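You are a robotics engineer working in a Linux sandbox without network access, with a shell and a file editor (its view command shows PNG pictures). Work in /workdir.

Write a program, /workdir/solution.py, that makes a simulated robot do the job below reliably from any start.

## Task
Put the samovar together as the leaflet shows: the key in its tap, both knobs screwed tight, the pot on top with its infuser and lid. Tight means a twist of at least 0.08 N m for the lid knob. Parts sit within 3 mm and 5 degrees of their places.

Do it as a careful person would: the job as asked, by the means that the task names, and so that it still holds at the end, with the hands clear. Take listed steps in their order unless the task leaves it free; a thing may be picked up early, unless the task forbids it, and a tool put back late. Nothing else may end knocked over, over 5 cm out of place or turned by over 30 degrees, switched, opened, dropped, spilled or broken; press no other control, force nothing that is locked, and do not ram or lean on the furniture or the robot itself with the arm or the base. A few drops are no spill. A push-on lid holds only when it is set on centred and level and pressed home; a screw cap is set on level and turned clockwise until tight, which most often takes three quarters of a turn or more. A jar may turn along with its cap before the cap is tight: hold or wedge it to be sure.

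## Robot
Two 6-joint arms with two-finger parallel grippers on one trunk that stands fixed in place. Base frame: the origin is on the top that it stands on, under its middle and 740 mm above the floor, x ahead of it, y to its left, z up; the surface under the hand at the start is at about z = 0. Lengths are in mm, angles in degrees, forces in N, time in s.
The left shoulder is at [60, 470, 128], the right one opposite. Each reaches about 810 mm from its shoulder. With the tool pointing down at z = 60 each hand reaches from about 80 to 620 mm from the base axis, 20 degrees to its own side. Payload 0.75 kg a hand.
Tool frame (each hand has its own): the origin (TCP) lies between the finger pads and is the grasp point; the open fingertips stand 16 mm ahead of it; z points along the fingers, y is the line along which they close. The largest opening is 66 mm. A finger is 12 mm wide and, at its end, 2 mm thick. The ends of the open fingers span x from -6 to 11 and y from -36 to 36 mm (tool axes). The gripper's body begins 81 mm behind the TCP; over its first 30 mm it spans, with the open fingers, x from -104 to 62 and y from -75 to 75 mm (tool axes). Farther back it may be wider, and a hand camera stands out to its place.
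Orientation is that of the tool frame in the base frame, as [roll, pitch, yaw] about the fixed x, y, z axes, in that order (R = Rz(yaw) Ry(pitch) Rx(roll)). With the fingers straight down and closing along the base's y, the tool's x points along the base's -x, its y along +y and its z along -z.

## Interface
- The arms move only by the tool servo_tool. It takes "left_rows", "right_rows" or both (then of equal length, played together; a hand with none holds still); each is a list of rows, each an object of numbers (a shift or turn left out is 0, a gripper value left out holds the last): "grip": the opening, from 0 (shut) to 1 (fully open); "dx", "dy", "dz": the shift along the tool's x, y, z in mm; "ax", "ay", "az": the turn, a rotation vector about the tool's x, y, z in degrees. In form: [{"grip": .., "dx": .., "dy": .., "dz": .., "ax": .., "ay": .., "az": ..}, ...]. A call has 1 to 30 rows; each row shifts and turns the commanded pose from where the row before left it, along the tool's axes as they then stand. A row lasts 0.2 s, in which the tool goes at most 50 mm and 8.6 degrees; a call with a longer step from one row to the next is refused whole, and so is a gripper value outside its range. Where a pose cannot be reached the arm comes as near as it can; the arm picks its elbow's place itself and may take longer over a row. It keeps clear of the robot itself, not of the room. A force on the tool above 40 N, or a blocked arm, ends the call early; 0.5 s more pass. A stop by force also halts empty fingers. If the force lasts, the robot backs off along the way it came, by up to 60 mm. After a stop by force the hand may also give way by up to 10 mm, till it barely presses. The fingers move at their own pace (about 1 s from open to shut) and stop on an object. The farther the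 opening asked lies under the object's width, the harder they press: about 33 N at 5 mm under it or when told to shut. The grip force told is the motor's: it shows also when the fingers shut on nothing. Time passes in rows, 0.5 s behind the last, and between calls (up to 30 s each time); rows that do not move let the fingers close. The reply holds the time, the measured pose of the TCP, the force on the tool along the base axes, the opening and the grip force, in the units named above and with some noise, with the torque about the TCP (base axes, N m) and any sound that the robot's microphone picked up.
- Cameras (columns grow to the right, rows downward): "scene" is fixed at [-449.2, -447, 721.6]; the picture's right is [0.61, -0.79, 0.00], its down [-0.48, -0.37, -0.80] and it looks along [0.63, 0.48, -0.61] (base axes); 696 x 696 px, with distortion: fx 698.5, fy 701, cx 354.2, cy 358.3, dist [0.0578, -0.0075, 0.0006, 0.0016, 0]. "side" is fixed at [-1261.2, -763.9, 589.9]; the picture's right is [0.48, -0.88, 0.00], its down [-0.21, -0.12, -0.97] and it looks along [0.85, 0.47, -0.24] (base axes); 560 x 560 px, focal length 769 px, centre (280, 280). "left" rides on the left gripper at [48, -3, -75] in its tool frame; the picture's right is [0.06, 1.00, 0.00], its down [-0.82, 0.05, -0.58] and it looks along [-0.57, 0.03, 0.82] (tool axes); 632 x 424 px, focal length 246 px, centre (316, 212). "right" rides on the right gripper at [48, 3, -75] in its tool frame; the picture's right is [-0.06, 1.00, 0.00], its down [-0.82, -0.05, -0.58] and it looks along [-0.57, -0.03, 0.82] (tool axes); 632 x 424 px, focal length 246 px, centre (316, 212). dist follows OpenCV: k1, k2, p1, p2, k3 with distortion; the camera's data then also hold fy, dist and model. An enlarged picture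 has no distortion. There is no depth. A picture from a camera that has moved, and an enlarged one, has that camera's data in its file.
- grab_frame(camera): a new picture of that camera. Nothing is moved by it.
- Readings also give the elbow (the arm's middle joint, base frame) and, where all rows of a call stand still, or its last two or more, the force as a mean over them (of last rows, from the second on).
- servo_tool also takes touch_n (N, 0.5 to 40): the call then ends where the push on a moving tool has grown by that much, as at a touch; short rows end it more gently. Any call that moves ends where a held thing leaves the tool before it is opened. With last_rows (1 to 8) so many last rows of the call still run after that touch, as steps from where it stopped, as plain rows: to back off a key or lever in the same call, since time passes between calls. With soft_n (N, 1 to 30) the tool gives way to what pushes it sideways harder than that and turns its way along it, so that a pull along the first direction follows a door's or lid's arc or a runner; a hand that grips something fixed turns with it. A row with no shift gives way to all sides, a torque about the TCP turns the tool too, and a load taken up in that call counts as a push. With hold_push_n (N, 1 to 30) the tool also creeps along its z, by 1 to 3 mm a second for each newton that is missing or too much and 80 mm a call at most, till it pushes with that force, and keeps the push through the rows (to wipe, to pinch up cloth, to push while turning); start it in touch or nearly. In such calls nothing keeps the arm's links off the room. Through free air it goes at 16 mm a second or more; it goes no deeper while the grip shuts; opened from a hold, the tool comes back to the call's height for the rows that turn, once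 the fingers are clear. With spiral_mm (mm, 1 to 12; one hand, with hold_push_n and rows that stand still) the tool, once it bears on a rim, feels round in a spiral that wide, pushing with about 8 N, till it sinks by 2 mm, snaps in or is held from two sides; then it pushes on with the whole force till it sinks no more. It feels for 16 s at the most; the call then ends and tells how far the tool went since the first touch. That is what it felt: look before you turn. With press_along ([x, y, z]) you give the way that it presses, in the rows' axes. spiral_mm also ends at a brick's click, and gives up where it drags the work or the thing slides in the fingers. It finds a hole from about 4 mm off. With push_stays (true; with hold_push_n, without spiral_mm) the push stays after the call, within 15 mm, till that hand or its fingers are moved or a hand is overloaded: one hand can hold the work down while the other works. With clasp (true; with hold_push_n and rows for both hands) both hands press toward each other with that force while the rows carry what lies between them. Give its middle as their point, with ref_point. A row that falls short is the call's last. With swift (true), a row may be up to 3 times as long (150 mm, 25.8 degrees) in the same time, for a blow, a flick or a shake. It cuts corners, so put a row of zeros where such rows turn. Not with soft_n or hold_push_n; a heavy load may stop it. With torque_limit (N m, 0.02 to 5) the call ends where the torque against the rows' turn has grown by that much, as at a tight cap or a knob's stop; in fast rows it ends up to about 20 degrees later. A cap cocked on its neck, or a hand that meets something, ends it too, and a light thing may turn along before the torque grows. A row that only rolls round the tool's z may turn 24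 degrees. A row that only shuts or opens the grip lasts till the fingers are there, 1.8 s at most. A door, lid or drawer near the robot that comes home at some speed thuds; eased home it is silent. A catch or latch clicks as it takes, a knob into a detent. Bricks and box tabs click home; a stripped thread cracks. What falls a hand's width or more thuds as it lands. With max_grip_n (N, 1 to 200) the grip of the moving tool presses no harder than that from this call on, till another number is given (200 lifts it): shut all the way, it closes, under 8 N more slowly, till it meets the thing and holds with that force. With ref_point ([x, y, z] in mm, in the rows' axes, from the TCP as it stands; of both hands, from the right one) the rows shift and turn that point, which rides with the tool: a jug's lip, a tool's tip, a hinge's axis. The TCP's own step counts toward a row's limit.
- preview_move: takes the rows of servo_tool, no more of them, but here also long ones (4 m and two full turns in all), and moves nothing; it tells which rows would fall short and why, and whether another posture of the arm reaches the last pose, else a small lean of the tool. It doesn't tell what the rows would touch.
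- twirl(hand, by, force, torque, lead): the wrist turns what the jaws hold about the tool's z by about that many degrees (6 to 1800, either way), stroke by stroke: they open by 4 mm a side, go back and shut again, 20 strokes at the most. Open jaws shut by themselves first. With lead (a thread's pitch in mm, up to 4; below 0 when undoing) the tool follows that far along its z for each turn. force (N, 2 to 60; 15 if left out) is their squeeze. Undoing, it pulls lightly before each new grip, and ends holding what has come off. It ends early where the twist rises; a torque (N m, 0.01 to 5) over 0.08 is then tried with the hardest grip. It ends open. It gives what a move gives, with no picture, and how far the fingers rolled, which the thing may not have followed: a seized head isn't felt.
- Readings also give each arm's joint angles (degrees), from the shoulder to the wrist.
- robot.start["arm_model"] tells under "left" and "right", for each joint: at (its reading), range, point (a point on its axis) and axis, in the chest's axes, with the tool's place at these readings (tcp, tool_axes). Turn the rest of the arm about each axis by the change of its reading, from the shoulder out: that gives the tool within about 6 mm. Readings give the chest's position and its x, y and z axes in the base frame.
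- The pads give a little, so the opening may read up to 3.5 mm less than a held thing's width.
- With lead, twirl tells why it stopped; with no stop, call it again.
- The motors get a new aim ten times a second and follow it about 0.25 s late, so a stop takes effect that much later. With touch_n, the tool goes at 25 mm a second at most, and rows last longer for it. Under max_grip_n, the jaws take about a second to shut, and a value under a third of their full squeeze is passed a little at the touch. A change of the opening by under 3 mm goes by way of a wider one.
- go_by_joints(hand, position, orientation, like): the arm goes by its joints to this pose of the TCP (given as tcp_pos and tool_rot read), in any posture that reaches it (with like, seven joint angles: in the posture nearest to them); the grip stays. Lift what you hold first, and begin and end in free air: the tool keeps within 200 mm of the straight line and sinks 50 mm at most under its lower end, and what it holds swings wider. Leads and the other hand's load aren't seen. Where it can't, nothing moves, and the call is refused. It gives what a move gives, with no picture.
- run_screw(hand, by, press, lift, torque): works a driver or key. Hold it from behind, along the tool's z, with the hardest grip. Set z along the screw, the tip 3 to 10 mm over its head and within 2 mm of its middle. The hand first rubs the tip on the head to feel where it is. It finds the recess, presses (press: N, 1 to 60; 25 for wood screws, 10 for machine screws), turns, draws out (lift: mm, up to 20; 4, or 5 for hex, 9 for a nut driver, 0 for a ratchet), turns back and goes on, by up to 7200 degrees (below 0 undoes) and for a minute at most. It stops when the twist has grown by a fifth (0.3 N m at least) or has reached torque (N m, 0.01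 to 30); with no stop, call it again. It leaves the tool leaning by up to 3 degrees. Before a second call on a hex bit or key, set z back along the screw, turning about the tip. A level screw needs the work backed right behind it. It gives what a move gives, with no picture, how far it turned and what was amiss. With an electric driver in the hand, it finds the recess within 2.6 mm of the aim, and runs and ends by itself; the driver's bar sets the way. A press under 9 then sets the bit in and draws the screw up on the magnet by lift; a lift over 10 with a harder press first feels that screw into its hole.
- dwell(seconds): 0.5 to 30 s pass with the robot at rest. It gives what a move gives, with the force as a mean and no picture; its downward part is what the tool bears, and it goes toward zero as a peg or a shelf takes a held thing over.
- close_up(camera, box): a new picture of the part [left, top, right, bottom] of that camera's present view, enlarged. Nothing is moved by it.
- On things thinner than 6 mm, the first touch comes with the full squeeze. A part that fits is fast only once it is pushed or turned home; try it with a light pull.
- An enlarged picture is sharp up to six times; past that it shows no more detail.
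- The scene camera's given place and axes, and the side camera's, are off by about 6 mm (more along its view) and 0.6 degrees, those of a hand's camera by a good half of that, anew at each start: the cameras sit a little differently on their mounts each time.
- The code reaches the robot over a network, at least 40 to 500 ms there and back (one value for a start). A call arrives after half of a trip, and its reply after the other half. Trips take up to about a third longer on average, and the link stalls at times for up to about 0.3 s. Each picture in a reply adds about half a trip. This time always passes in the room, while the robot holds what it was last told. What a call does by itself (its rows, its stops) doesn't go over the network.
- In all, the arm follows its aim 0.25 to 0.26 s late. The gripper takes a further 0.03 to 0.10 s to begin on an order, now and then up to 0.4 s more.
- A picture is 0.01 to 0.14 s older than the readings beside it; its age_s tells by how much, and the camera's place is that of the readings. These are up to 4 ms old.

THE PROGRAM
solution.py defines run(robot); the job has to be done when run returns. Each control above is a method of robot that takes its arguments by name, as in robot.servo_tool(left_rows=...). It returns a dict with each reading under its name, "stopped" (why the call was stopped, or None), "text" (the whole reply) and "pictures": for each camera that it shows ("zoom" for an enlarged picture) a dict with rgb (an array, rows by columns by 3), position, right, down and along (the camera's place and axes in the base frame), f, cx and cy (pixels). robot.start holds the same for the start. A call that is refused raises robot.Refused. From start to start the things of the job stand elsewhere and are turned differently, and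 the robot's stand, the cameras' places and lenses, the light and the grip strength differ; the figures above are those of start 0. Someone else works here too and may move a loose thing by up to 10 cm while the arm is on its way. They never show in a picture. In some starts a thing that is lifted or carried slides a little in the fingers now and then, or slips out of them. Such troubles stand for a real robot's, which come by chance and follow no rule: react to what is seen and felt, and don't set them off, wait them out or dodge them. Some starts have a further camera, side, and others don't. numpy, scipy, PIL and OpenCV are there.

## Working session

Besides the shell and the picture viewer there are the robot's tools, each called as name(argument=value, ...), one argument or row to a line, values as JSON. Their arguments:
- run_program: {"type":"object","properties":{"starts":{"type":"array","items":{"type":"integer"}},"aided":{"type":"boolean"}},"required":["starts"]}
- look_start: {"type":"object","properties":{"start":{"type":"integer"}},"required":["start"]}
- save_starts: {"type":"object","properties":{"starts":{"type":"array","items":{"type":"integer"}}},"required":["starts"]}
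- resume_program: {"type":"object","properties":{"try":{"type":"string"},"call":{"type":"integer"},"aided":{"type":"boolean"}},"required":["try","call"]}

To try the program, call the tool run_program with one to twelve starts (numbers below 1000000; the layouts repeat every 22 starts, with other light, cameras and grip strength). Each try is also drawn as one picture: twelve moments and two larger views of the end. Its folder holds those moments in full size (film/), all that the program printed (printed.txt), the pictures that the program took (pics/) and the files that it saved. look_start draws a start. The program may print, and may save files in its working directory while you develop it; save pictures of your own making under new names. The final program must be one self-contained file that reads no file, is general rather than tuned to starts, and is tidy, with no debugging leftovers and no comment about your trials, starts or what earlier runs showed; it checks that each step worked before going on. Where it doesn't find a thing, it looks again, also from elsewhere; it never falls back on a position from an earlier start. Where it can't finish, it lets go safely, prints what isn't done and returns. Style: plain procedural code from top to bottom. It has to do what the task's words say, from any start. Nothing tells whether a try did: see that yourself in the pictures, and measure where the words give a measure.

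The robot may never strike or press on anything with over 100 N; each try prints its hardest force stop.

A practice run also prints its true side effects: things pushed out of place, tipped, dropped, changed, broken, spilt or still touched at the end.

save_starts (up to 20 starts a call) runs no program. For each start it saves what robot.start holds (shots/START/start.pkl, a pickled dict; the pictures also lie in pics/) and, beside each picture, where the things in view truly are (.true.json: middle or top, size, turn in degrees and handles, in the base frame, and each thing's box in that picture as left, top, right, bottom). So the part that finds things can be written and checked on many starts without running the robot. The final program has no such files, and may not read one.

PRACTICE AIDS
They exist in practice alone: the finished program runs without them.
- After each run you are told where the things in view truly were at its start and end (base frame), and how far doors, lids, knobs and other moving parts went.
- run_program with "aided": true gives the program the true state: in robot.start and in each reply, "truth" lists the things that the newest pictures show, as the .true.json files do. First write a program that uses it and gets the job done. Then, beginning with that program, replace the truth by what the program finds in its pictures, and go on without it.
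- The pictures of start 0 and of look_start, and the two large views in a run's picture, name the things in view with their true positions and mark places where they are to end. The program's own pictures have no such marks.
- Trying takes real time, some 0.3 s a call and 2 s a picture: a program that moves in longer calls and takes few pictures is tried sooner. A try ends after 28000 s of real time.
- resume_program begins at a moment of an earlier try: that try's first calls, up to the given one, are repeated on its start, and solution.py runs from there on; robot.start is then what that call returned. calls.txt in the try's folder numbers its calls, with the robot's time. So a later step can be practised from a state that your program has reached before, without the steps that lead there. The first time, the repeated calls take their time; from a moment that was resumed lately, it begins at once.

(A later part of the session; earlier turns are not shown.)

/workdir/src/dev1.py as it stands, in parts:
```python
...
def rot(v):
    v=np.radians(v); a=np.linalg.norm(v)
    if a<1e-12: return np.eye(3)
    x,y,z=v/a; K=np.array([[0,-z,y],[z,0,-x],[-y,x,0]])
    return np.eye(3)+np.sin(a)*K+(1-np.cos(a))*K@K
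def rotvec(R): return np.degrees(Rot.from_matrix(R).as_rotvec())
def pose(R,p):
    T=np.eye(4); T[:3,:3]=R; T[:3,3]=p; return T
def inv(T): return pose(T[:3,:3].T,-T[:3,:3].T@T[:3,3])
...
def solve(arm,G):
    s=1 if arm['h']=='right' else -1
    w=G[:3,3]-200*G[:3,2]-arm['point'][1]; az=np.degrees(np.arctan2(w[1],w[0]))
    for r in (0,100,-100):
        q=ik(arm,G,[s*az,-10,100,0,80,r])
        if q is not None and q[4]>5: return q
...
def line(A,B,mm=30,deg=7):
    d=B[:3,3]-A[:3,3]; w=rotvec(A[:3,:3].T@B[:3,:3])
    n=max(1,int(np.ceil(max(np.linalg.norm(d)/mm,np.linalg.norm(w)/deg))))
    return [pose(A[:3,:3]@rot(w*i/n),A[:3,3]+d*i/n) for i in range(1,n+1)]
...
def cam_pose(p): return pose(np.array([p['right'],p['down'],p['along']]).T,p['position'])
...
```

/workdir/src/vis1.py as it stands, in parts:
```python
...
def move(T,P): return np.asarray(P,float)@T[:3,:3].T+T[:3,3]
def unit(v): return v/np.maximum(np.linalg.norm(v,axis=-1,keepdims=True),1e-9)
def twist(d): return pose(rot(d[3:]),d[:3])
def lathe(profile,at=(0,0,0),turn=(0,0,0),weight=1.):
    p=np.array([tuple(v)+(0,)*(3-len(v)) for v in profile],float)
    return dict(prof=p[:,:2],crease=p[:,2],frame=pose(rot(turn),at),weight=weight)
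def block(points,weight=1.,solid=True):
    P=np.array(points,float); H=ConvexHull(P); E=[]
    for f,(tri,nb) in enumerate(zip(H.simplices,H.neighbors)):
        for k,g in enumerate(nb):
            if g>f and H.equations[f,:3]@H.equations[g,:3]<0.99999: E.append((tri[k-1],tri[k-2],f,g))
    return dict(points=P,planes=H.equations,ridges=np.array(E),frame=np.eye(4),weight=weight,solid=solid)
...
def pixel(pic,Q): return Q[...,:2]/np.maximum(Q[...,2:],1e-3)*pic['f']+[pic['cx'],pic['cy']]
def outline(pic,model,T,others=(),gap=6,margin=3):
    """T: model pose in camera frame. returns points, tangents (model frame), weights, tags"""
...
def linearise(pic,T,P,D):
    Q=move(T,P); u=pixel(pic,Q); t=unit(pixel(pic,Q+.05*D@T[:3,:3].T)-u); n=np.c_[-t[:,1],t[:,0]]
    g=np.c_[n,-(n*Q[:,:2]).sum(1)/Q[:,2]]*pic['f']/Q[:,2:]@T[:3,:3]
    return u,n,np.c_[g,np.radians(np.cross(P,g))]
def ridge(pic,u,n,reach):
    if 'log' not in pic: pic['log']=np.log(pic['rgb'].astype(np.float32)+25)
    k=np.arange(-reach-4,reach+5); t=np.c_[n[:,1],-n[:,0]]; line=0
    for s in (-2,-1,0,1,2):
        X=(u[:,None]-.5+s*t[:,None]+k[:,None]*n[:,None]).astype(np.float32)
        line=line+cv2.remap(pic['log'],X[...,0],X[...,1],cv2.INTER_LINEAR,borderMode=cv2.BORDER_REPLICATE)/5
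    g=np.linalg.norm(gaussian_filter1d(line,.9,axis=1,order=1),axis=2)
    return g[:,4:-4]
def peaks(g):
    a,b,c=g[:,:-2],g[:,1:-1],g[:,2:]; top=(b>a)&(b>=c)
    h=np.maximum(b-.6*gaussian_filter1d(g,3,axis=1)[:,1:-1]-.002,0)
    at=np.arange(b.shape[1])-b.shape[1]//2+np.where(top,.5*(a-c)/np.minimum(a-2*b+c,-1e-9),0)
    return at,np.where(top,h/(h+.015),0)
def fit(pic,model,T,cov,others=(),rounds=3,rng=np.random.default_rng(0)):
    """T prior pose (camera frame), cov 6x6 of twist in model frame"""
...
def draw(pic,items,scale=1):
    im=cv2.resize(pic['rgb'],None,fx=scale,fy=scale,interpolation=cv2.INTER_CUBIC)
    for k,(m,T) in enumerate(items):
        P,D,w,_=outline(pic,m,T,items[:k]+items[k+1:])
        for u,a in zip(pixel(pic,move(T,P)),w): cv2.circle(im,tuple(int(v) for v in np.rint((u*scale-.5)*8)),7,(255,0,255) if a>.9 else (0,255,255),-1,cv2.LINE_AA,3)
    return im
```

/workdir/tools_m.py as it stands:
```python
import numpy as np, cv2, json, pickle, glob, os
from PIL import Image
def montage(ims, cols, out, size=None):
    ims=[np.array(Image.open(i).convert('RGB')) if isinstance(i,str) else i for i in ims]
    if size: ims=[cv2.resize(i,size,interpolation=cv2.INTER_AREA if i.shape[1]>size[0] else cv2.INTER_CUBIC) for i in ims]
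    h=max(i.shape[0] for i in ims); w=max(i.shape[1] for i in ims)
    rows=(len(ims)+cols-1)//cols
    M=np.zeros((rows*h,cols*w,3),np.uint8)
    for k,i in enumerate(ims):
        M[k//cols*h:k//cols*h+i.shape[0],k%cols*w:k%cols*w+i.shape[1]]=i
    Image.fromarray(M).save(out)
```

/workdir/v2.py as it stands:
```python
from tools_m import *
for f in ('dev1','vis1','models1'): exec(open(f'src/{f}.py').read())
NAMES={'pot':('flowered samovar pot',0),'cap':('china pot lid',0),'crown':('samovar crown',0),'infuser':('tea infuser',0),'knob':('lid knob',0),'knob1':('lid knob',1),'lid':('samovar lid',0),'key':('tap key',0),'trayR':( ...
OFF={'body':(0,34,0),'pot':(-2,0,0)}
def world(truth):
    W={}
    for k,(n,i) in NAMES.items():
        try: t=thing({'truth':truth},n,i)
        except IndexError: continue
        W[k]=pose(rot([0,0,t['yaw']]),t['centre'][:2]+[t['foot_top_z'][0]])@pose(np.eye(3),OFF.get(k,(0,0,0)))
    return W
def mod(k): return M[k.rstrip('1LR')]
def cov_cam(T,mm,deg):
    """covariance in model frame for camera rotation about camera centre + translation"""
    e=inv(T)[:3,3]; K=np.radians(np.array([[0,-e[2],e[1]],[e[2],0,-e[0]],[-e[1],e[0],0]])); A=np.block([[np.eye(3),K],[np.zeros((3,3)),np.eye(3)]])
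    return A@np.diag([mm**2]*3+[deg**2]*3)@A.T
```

```bash
cd /workdir; cat >> src/vis1.py <<'E'
def shrink(pic,k):
    return dict(rgb=cv2.resize(pic['rgb'],None,fx=1/k,fy=1/k,interpolation=cv2.INTER_AREA),f=pic['f']/k,cx=pic['cx']/k,cy=pic['cy']/k)
E
cat >> v2.py <<'E'
def meridian(p,T,r0,r1,z0,z1,px=None,flat=None,W=630,H=470):
    e=inv(T)[:3,3]; a=unit(np.array([-e[1],e[0],0])) if flat is None else np.array(flat,float)
    px=px or min(W/(r1-r0),H/(z1-z0))
    r,z=np.meshgrid(r0+(np.arange(int((r1-r0)*px))+.5)/px,z1-(np.arange(int((z1-z0)*px))+.5)/px)
    u=pixel(p,move(T,r[...,None]*a+z[...,None]*[0,0,1])).astype(np.float32)-.5
    im=cv2.remap(p['rgb'],u[...,0],u[...,1],cv2.INTER_CUBIC); im=(255*(im/255.)**.7).astype(np.uint8); g=im.copy(); st=5 if px>4 else 10
    for v in range(int(np.ceil(r0/st))*st,int(r1)+1,st):
        x=int((v-r0)*px); cv2.line(g,(x,0),(x,9999),(0,255,255),1)
        if v%(2*st)==0: cv2.putText(im,str(v),(x,12),0,.4,(255,0,255),1); cv2.putText(g,str(v),(x,12),0,.4,(255,0,255),1)
    for v in range(int(np.ceil(z0/st))*st,int(z1)+1,st):
        y=int((z1-v)*px); cv2.line(g,(0,y),(9999,y),(0,255,255),1)
        if v%(2*st)==0: cv2.putText(im,str(v),(0,y),0,.4,(255,0,255),1); cv2.putText(g,str(v),(0,y),0,.4,(255,0,255),1)
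    return cv2.addWeighted(im,.7,g,.3,0)
def fixed_views():
    V=[]
    for d in sorted(glob.glob('runs/008_*')):
        log,truth=pickle.load(open(d+'/log.pkl','rb')); W=world(truth)
        for c,k,z in log: V.append(dict(id=d.split('start')[1]+c[:2],k=k,p=z,W=W))
    return V
E
cat > t2.py <<'E'
exec(open('v2.py').read())
V=fixed_views(); corr={}
for v in V:
    if v['k'] in('pot','key','knob'):
        C=inv(cam_pose(v['p'])); T=C@v['W'][v['k']]; m=M[v['k']]; c=np.diag([15**2]*3+[.3**2]*3)
        T2,s,_=fit(shrink(v['p'],3),m,T,c); T2,s,_=fit(v['p'],m,T2,np.diag([1.5**2]*3+[.3**2]*3))
        print(v['id'],v['k'],round(s,2),T2[:3,3]-T[:3,3],end=' | ' if v['k']!='pot' else '\n')
sel=[v for v in V if (v['id'],v['k']) in [('23sc','rim'),('13sc','rim'),('13sc','body'),('32si','body'),('0si','body'),('23sc','lid'),('13sc','lid'),('13sc','crown')]]
montage([v['p']['rgb'] for v in sel],4,'v/m1.png',(480,480))
E
python3 t2.py
```

```text
0sc key 0.45 [-1.78  9.35 26.17] | 0sc knob 0.56 [  5.78   7.13 -11.29] | 0sc pot 0.4 [ -5.37   2.24 -24.09]
0si key 0.41 [-3.57 -0.68 14.75] | 0si knob 0.6 [-3.38 -1.57 11.3 ] | 0si pot 0.37 [ -8.35  -5.26 -38.26]
13sc key 0.47 [ 4.42 -2.51 25.16] | 13sc knob 0.61 [  5.02   6.8  -16.81] | 13sc pot 0.46 [  8.55  -5.26 -21.39]
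13si key 0.49 [ 0.88  5.41 15.61] | 13si knob 0.62 [ 0.94  0.69 -9.44] | 13si pot 0.39 [ -4.92   3.03 -37.59]
23sc key 0.24 [-27.38  31.82   5.03] | 23sc knob 0.15 [  0.93 -24.78  -1.81] | 23sc pot 0.4 [ -0.86 -17.24 -49.08]
23si key 0.46 [-2.16  2.67 16.61] | 23si knob 0.58 [ -1.8    5.03 -14.39] | 23si pot 0.47 [ -4.42   0.81 -29.66]
29sc key 0.45 [ 5.81  7.29 15.02] | 29sc knob 0.67 [  4.27  -3.23 -23.79] | 29sc pot 0.45 [  3.89   9.02 -45.47]
29si key 0.28 [ 23.67 -13.48 -20.66] | 29si knob 0.27 [-10.97  -0.19 -15.07] | 29si pot 0.44 [  6.21   2.85 -25.14]
3sc key 0.15 [ -4.94   8.26 -25.31] | 3sc knob 0.5 [  9.52   6.45 -10.24] | 3sc pot 0.26 [8.13 3.84 0.62]
3si key 0.29 [ 13.42  -5.4  -33.38] | 3si knob 0.28 [  9.03 -15.68  23.14] | 3si pot 0.42 [  2.02  -6.99 -24.97]
32sc key 0.47 [-5.34  1.39 15.06] | 32sc knob 0.45 [-4.71 -3.67 -6.5 ] | 32sc pot 0.4 [-11.36   0.47 -27.85]
32si key 0.44 [ 10.25   5.26 -10.94] | 32si knob 0.24 [15.15 -6.55 14.25] | 32si pot 0.44 [  7.69   0.85 -36.22]
```

View /workdir/v/m1.png

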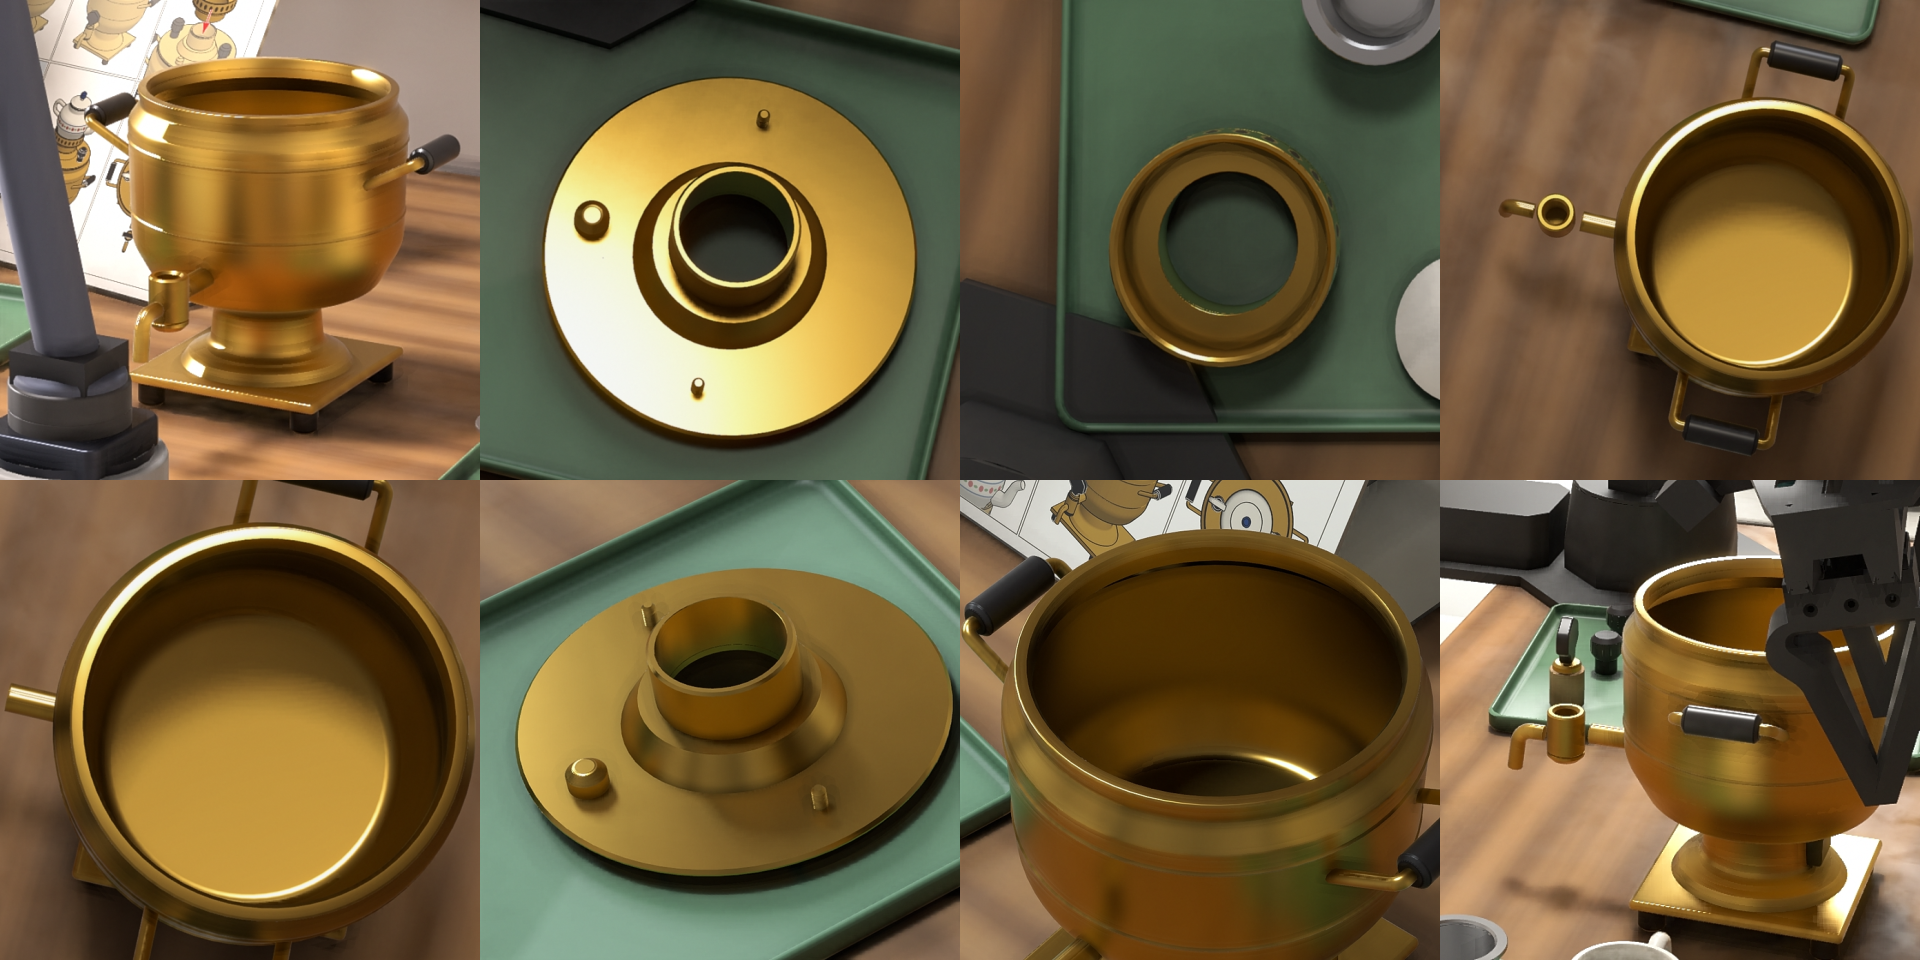

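```bash
cd /workdir; cat >> v2.py <<'E'
def cov_view(T,lat,dep,deg):
    e=unit(inv(T)[:3,3]); C=np.eye(6)*deg**2; C[:3,:3]=lat**2*(np.eye(3)-np.outer(e,e))+dep**2*np.outer(e,e); return C
def anchor(V):
    sh={}
    for v in V:
        if v['k'] in('pot','key','knob'):
            T=inv(cam_pose(v['p']))@v['W'][v['k']]; m=M[v['k']]
            T2,s,_=fit(shrink(v['p'],3),m,T,cov_view(T,12,.1,.1)); T2,s,_=fit(v['p'],m,T2,cov_view(T,1.5,.1,.1))
            if s>.3: sh.setdefault(v['id'],[]).append((s,(T2[:3,3]-T[:3,3])/T[2,3]))
    for v in V:
        d=np.median([a for s,a in sh[v['id']]],axis=0) if v['id'] in sh else np.zeros(3)
        v['C']=pose(rot(np.degrees([-d[1],d[0],0])),[0,0,0])@inv(cam_pose(v['p']))
E
cat > t2.py <<'E'
exec(open('v2.py').read())
V=fixed_views(); anchor(V); pickle.dump(V,open('v/V.pkl','wb'))
G={(v['id'],v['k']):v for v in V}
ims=[]
for i,k,o,b,fl in [('32si','body','body',(-160,100,0,195),(0,1,0)),('0si','rim','body',(-90,90,90,200),None),('32si','tap','body',(-160,-60,45,125),(0,1,0)),('3si','pot','pot',(-75,90,-10,90),(1,0,0)),('3si','crown','crown',(-45,45,-12,55),None),('3si','infuser','infuser',(-35,35,-10,55),None),('23si','cap','cap',(-32,32,-10,40),None),('0si','lid','lid',(-80,80,-25,55),None),('0si','key','key',(-25,25,-10,65),(1,0,0))]:
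    v=G[i,k]; ims.append(meridian(v['p'],v['C']@v['W'][o],*b,flat=fl))
montage(ims,3,'v/m1.png')
E
python3 t2.py
```

```text
(no output)
```

View /workdir/v/m1.png

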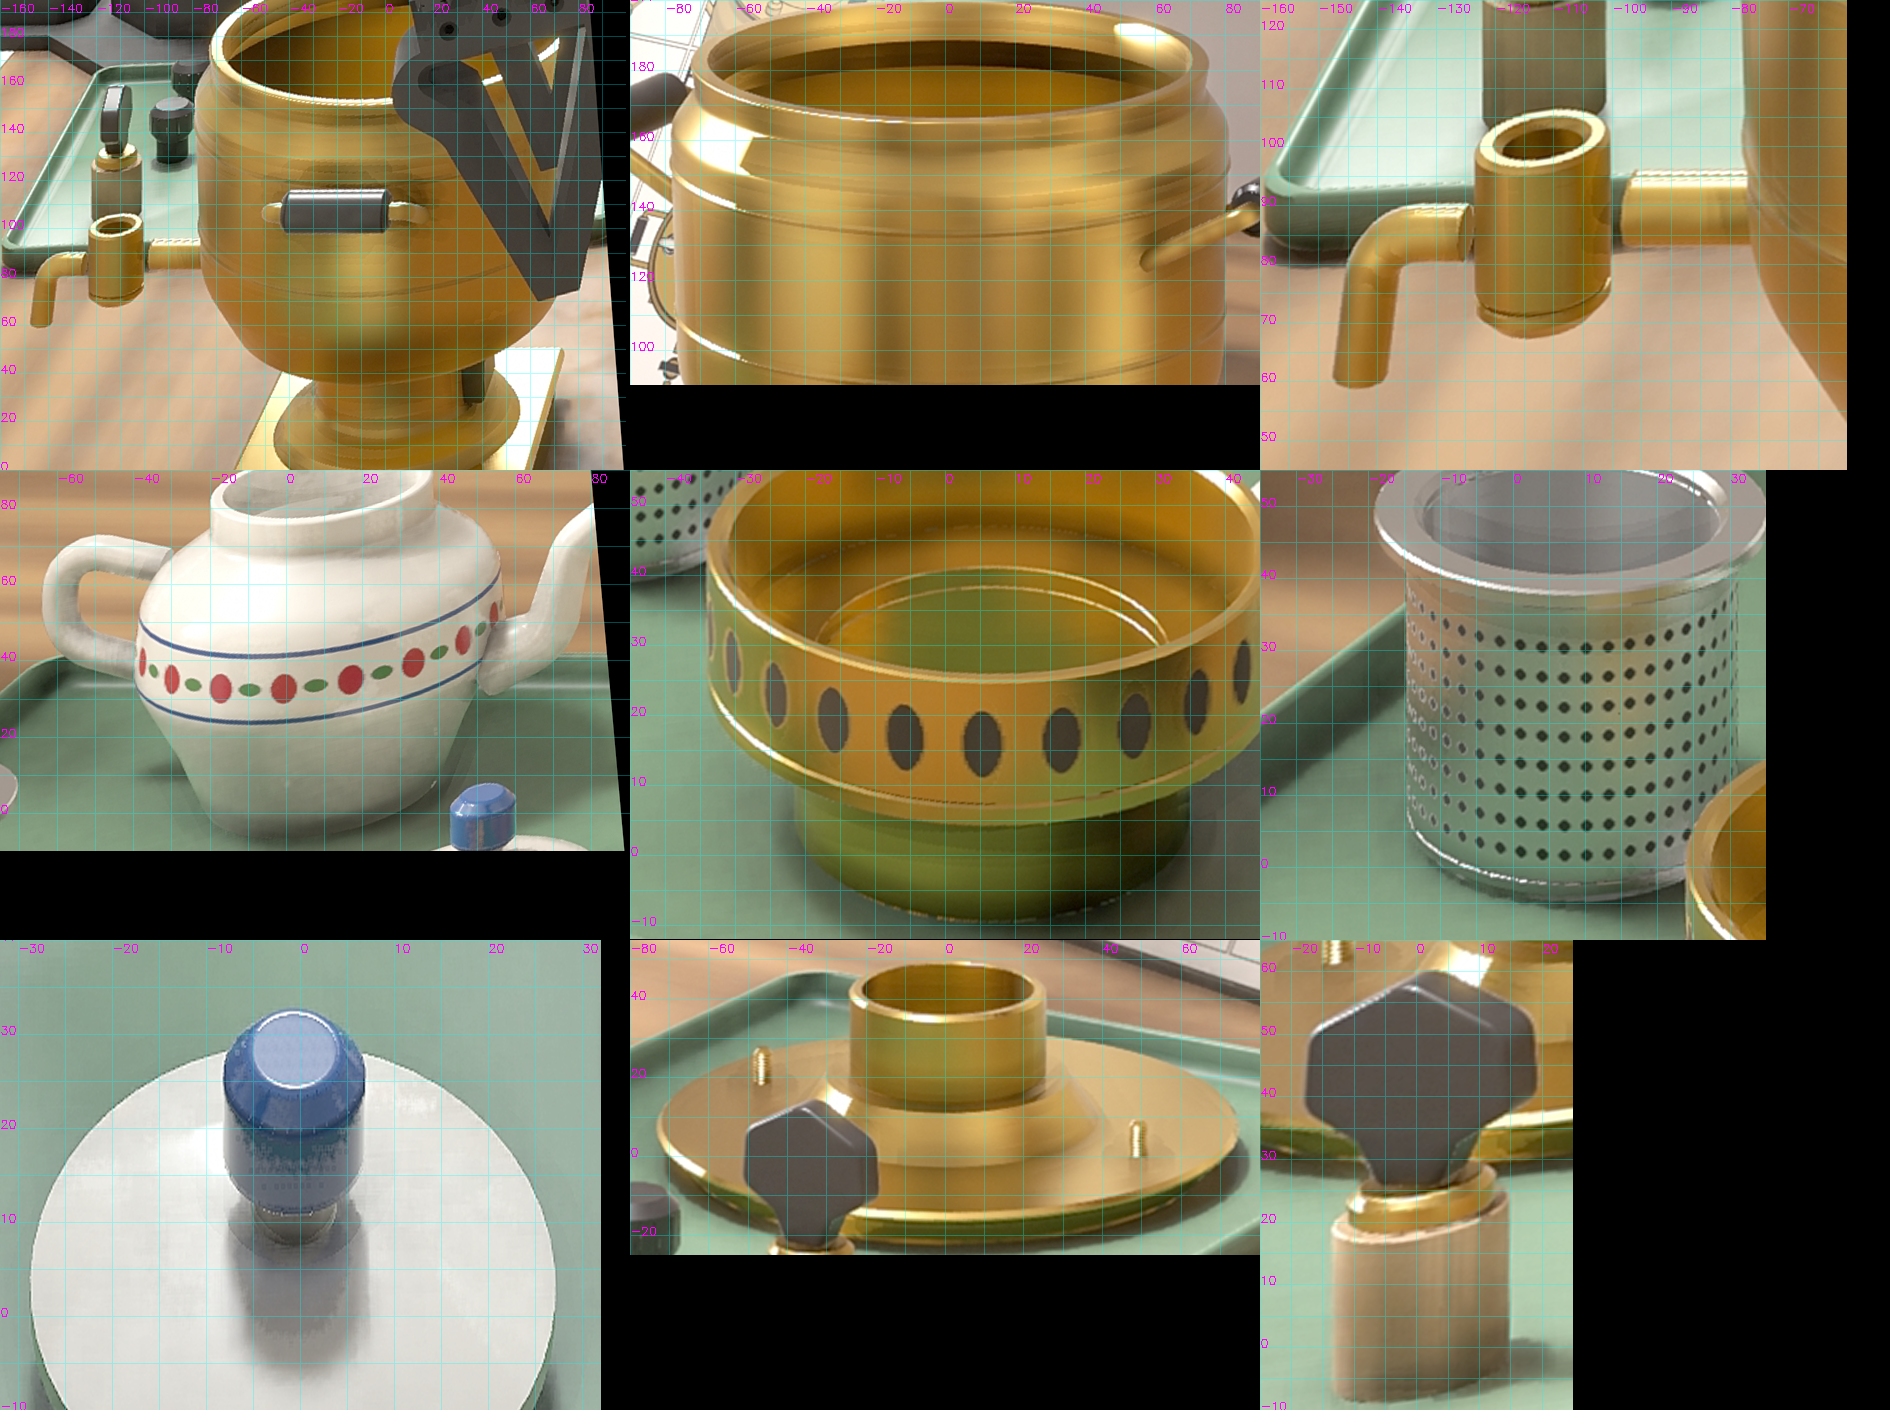

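```bash
cd /workdir; cat > src/models1.py <<'E'
def rounded_box(a,b,r,zs):
    return [(sx*(a-r+r*np.cos(t)),sy*(b-r+r*np.sin(t)),z) for sx in (1,-1) for sy in (1,-1) for t in np.radians([0,30,60,90]) for z in zs]
M={}
M['tray']=[block(rounded_box(105,145,14,(1,12)),solid=False)]
M['pot']=[lathe([(0,0),(27,0),(29,3),(43.5,35),(45.5,46),(42,58),(27.5,70,.5),(27.5,79,.3),(26.5,80,.3),(24.5,80,.3),(23.5,79,.5),(23.5,70.1),(40,50),(25,4),(0,4)])]
M['cap']=[lathe([(0,0),(19,0),(19,7),(27.5,7,.5),(27.5,9,.5),(18,12),(4,14.5,.3),(4,19),(6,19),(7.5,20.5),(7.5,30,.5),(4.5,33,.5),(0,33)])]
M['crown']=[lathe([(26,0),(28.5,0,.5),(28.5,18),(38,18),(40.5,21,.5),(40.5,39,.5),(39.5,40,.5),(38,40,.5),(37,39,.5),(37,24),(26,24,.5),(26,0,.5)])]
M['infuser']=[lathe([(0,0),(21,0),(22.5,1.5),(22.5,43),(27,43),(27,44.5,.5),(22,44.5,.5),(20.5,43.1,.5),(20.5,2,.3),(0,2)])]
M['knob']=[lathe([(0,0),(7.7,0),(7.7,10,.3),(10.9,14,.3),(10.9,25,.5),(7.5,28,.5),(0,28)])]
M['lid']=[lathe([(22,0),(66,0),(68,2),(68,7),(73,7,.5),(73,9,.5),(72,10,.5),(39,10,.5),(29,22,.5),(25.5,22,.5),(25.5,42,.5),(24.5,43,.5),(23,43,.5),(22,42,.5),(22,0,.5)]),
 lathe([(0,10),(2.3,10),(2.3,19),(1.5,20,.5),(0,20)],(55,0,0)),lathe([(0,10),(2.3,10),(2.3,19),(1.5,20,.5),(0,20)],(-55,0,0)),
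 lathe([(0,10),(6.5,10,.5),(6.5,17,.5),(3.5,20,.5),(0,20)],(0,-54,0))]
BL=[(5,27),(8,34),(16.7,39),(16.7,50.5),(1,59)]
M['key']=[block([(s*x,y,z) for x,z in BL[1:] for s in (1,-1) for y in (-4,4)]),lathe([(0,0),(5,0),(6,22),(10,22,.5),(10,25,.5),(7,27,.5),(0,27)])]
M['holder']=[lathe([(0,-4),(11.7,-4),(11.7,21,.5),(10.7,22,.5),(0,22)])]
M['body']=[lathe([(0,55),(40,55),(60,65),(73,88),(78,110),(78.5,148),(80,152),(80,162),(72,174),(72.5,176),(74,180,.5),(73,183,.5),(70,183,.5),(68,180.1,.5),(68,172),(75,160),(75,110.1),(58,70),(0,70)]),
 lathe([(0,-22),(8,-22),(8,22),(0,22)],(103,0,160),(90,0,0)),lathe([(0,-22),(8,-22),(8,22),(0,22)],(-103,0,160),(90,0,0)),
 lathe([(0,-31),(8,-31),(11.5,-27),(11.5,-1,.5),(10.5,0,.5),(8,0,.5),(6.5,-1.5,.5),(6,-22),(0,-22)],(0,-115,101)),
 lathe([(0,74),(6,74),(6,100),(0,100)],(0,0,89),(90,0,0)),
 lathe([(0,0),(4.5,0),(4.5,18),(0,18)],(0,-144.5,61),(-6,0,0))]
M['tap']=M['body'][3:]
E
cat >> v2.py <<'E'
def refine(model,views,iters=6,free_at=(),sig0=3,prior=.7,fixed=()):
    """views: dict(p,T,T0,cov,others). ties equal values within a lathe"""
    par=[]
    for j,s in enumerate(model):
        if 'prof' in s and j not in fixed:
            for ax in (0,1):
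                for val in sorted(set(np.round(s['prof'][:,ax],4))):
                    if ax==0 and val==0: continue
                    par.append((j,ax,np.abs(s['prof'][:,ax]-val)<2e-4))
    for j,ax in free_at: par.append((j,'at',ax))
    n=len(par); tot_=np.zeros(n)
    for it in range(iters):
        N=n+6*len(views); A=np.zeros((N,N)); b=np.zeros(N); A[:n,:n]=np.eye(n)/prior**2; b[:n]=-tot_/prior**2; sc=[]
        sig=max(.8,sig0*.75**it)
        for k,v in enumerate(views):
            p=v['p']; P,D,w,tag=outline(p,model,v['T'],v.get('others',()),gap=4)
            o=n+6*k; L=np.linalg.inv(v['cov']); X=inv(v['T0'])@v['T']; A[o:o+6,o:o+6]+=L; b[o:o+6]-=L@np.r_[X[:3,3],rotvec(X[:3,:3])]
            if len(P)<10: sc.append(0); continue
            u,nn,J=linearise(p,v['T'],P,D); at,h=peaks(ridge(p,u,nn,int(3*sig)+4))
            pr=h*np.exp(-.5*(at/sig)**2); tot=pr.sum(1)+.1; g=w*min(1,150/w.sum()); sc.append((w*pr.max(1)).sum()/w.sum())
            S=np.zeros((len(P),n)); i0=np.floor(tag[:,0]+1e-9).astype(int); f=tag[:,0]-i0
            for c,(j,ax,m) in enumerate(par):
                on=tag[:,2]==j; R=model[j]['frame'][:3,:3]
                if ax=='at': S[on,c]=J[on,m]; continue
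                mm=np.r_[m,False].astype(float); amt=mm[i0[on]]*(1-f[on])+mm[i0[on]+1]*f[on]; th=tag[on,1]
                dv=np.c_[np.cos(th),np.sin(th),0*th] if ax==0 else np.tile([0,0,1.],(len(th),1))
                S[on,c]=amt*((dv@R.T)*J[on,:3]).sum(1)
            JJ=np.c_[S,J]; idx=np.r_[np.arange(n),o+np.arange(6)]
            A[np.ix_(idx,idx)]+=(JJ.T*(g*pr.sum(1)/tot))@JJ/.25; b[idx]+=JJ.T@(g*(pr*at).sum(1)/tot)/.25
        d=np.linalg.solve(A,b); tot_+=d[:n]
        for c,(j,ax,m) in enumerate(par):
            if ax=='at': model[j]['frame'][m,3]+=d[c]
            else: model[j]['prof'][m,ax]+=d[c]
        for k,v in enumerate(views): v['T']=v['T']@twist(d[n+6*k:n+6*k+6])
    for v,s in zip(views,sc): v['s']=s
def show_model(m):
    for s in m:
        if 'prof' in s: print('  ',[(round(float(r),1),round(float(z),1))+((float(c),) if c else ()) for (r,z),c in zip(s['prof'],s['crease'])],s['frame'][:3,3].round(1))
E
cat > t3.py <<'E'
exec(open('v2.py').read())
import sys
V=pickle.load(open('v/V.pkl','rb')); ims=[]; OUT={}
for k in sys.argv[1:]:
    views=[]
    for v in V:
        if v['k']==k or (k=='body' and v['k'] in('rim','tap')):
            T=v['C']@v['W'][k]; p=v['p']; m=M[k] if v['k']!='tap' else M['tap']
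            T2,s,_=fit(shrink(p,3),m,T,cov_view(T,4,.1,.1)); T2,s,_=fit(p,m,T2,cov_view(T,1,.1,.1))
            views.append(dict(p=p,T=T2,T0=T2,cov=cov_view(T,2,6,.5),s=s,id=v['id']+v['k']))
    views=sorted(views,key=lambda v:-v['s'])[:int(len(views)*.7)]
    print(k,[round(v['s'],2) for v in views])
    fa={'lid':[(1,0),(2,0),(3,1)],'body':[(1,0),(1,2),(2,0),(2,2),(3,1),(4,2),(5,1)]}.get(k,())
    refine(M[k],views,14,fa,sig0=4,prior=.3)
    print(k,[round(v['s'],2) for v in views]); show_model(M[k]); OUT[k]=views
    for v in views[:3 if k!='body' else 6]: ims.append(draw(v['p'],[(M[k],v['T'])]))
montage(ims,3,'v/m1.png',(640,640))
E
python3 t3.py body lid
```

```text
body [0.45, 0.44, 0.42, 0.42, 0.41, 0.4, 0.39, 0.39, 0.39, 0.38, 0.38, 0.38, 0.37, 0.37, 0.37, 0.35, 0.35, 0.35, 0.35, 0.35, 0.35, 0.34, 0.34, 0.34, 0.33]
body [np.float64(0.73), np.float64(0.68), np.float64(0.59), np.float64(0.68), np.float64(0.62), np.float64(0.59), np.float64(0.65), np.float64(0.69), np.float64(0.64), np.float64(0.68), np.float64(0.66), np.float64(0.62), np.float64(0.58), np.float64(0.57), np.float64(0.61), np.float64(0.52), np.float64(0.54), np.float64(0.57), np.float64(0.61), np.float64(0.53), np.float64(0.65), np.float64(0.51), np.float64(0.69), np.float64(0.62), np.float64(0.57)]
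   [(0.0, 54.7), (39.1, 54.7), (63.3, 68.9), (73.8, 86.5), (78.2, 109.5), (79.3, 147.9), (79.7, 151.7), (79.7, 162.7), (72.9, 174.2), (72.9, 175.9), (73.8, 181.9, 0.5), (73.8, 182.1, 0.5), (69.3, 182.1, 0.5), (67.8, 177.4, 0.5), (67.8, 171.5), (74.8, 159.9), (74.8, 110.1), (58.0, 70.0), (0.0, 70.0)] [0. 0. 0.]
   [(0.0, -21.0), (8.3, -21.0), (8.3, 22.5), (0.0, 22.5)] [103.6   0.  159.9]
   [(0.0, -22.2), (7.8, -22.2), (7.8, 20.7), (0.0, 20.7)] [-101.3    0.   159. ]
   [(0.0, -29.9), (8.0, -29.9), (10.9, -26.9), (10.9, -1.2, 0.5), (10.0, -0.0, 0.5), (8.0, -0.0, 0.5), (6.5, -1.6, 0.5), (5.8, -22.0), (0.0, -22.0)] [   0.  -115.4  101. ]
   [(0.0, 74.2), (5.7, 74.2), (5.7, 100.4), (0.0, 100.4)] [ 0.   0.  89.1]
   [(0.0, -0.1), (4.3, -0.1), (4.3, 18.8), (0.0, 18.8)] [   0. -146.   61.]
lid [0.4, 0.35, 0.35, 0.32, 0.32, 0.29, 0.26, 0.24]
lid [np.float64(0.59), np.float64(0.65), np.float64(0.74), np.float64(0.53), np.float64(0.61), np.float64(0.45), np.float64(0.52), np.float64(0.7)]
   [(22.2, 0.2), (65.4, 0.2), (67.6, 2.4), (67.6, 8.5), (73.7, 8.5, 0.5), (73.7, 8.6, 0.5), (72.6, 10.3, 0.5), (38.1, 10.3, 0.5), (29.1, 22.4, 0.5), (24.9, 22.4, 0.5), (24.9, 42.3, 0.5), (23.9, 43.2, 0.5), (21.9, 43.2, 0.5), (22.2, 42.3, 0.5), (22.2, 0.2, 0.5)] [0. 0. 0.]
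   [(0.0, 10.0), (2.4, 10.0), (2.4, 18.3), (1.4, 19.4, 0.5), (0.0, 19.4)] [55.8  0.   0. ]
   [(0.0, 10.0), (1.9, 10.0), (1.9, 19.0), (1.4, 19.7, 0.5), (0.0, 19.7)] [-55.4   0.    0. ]
   [(0.0, 10.0), (6.9, 10.0, 0.5), (6.9, 16.3, 0.5), (3.8, 19.7, 0.5), (0.0, 19.7)] [  0.  -55.8   0. ]
```

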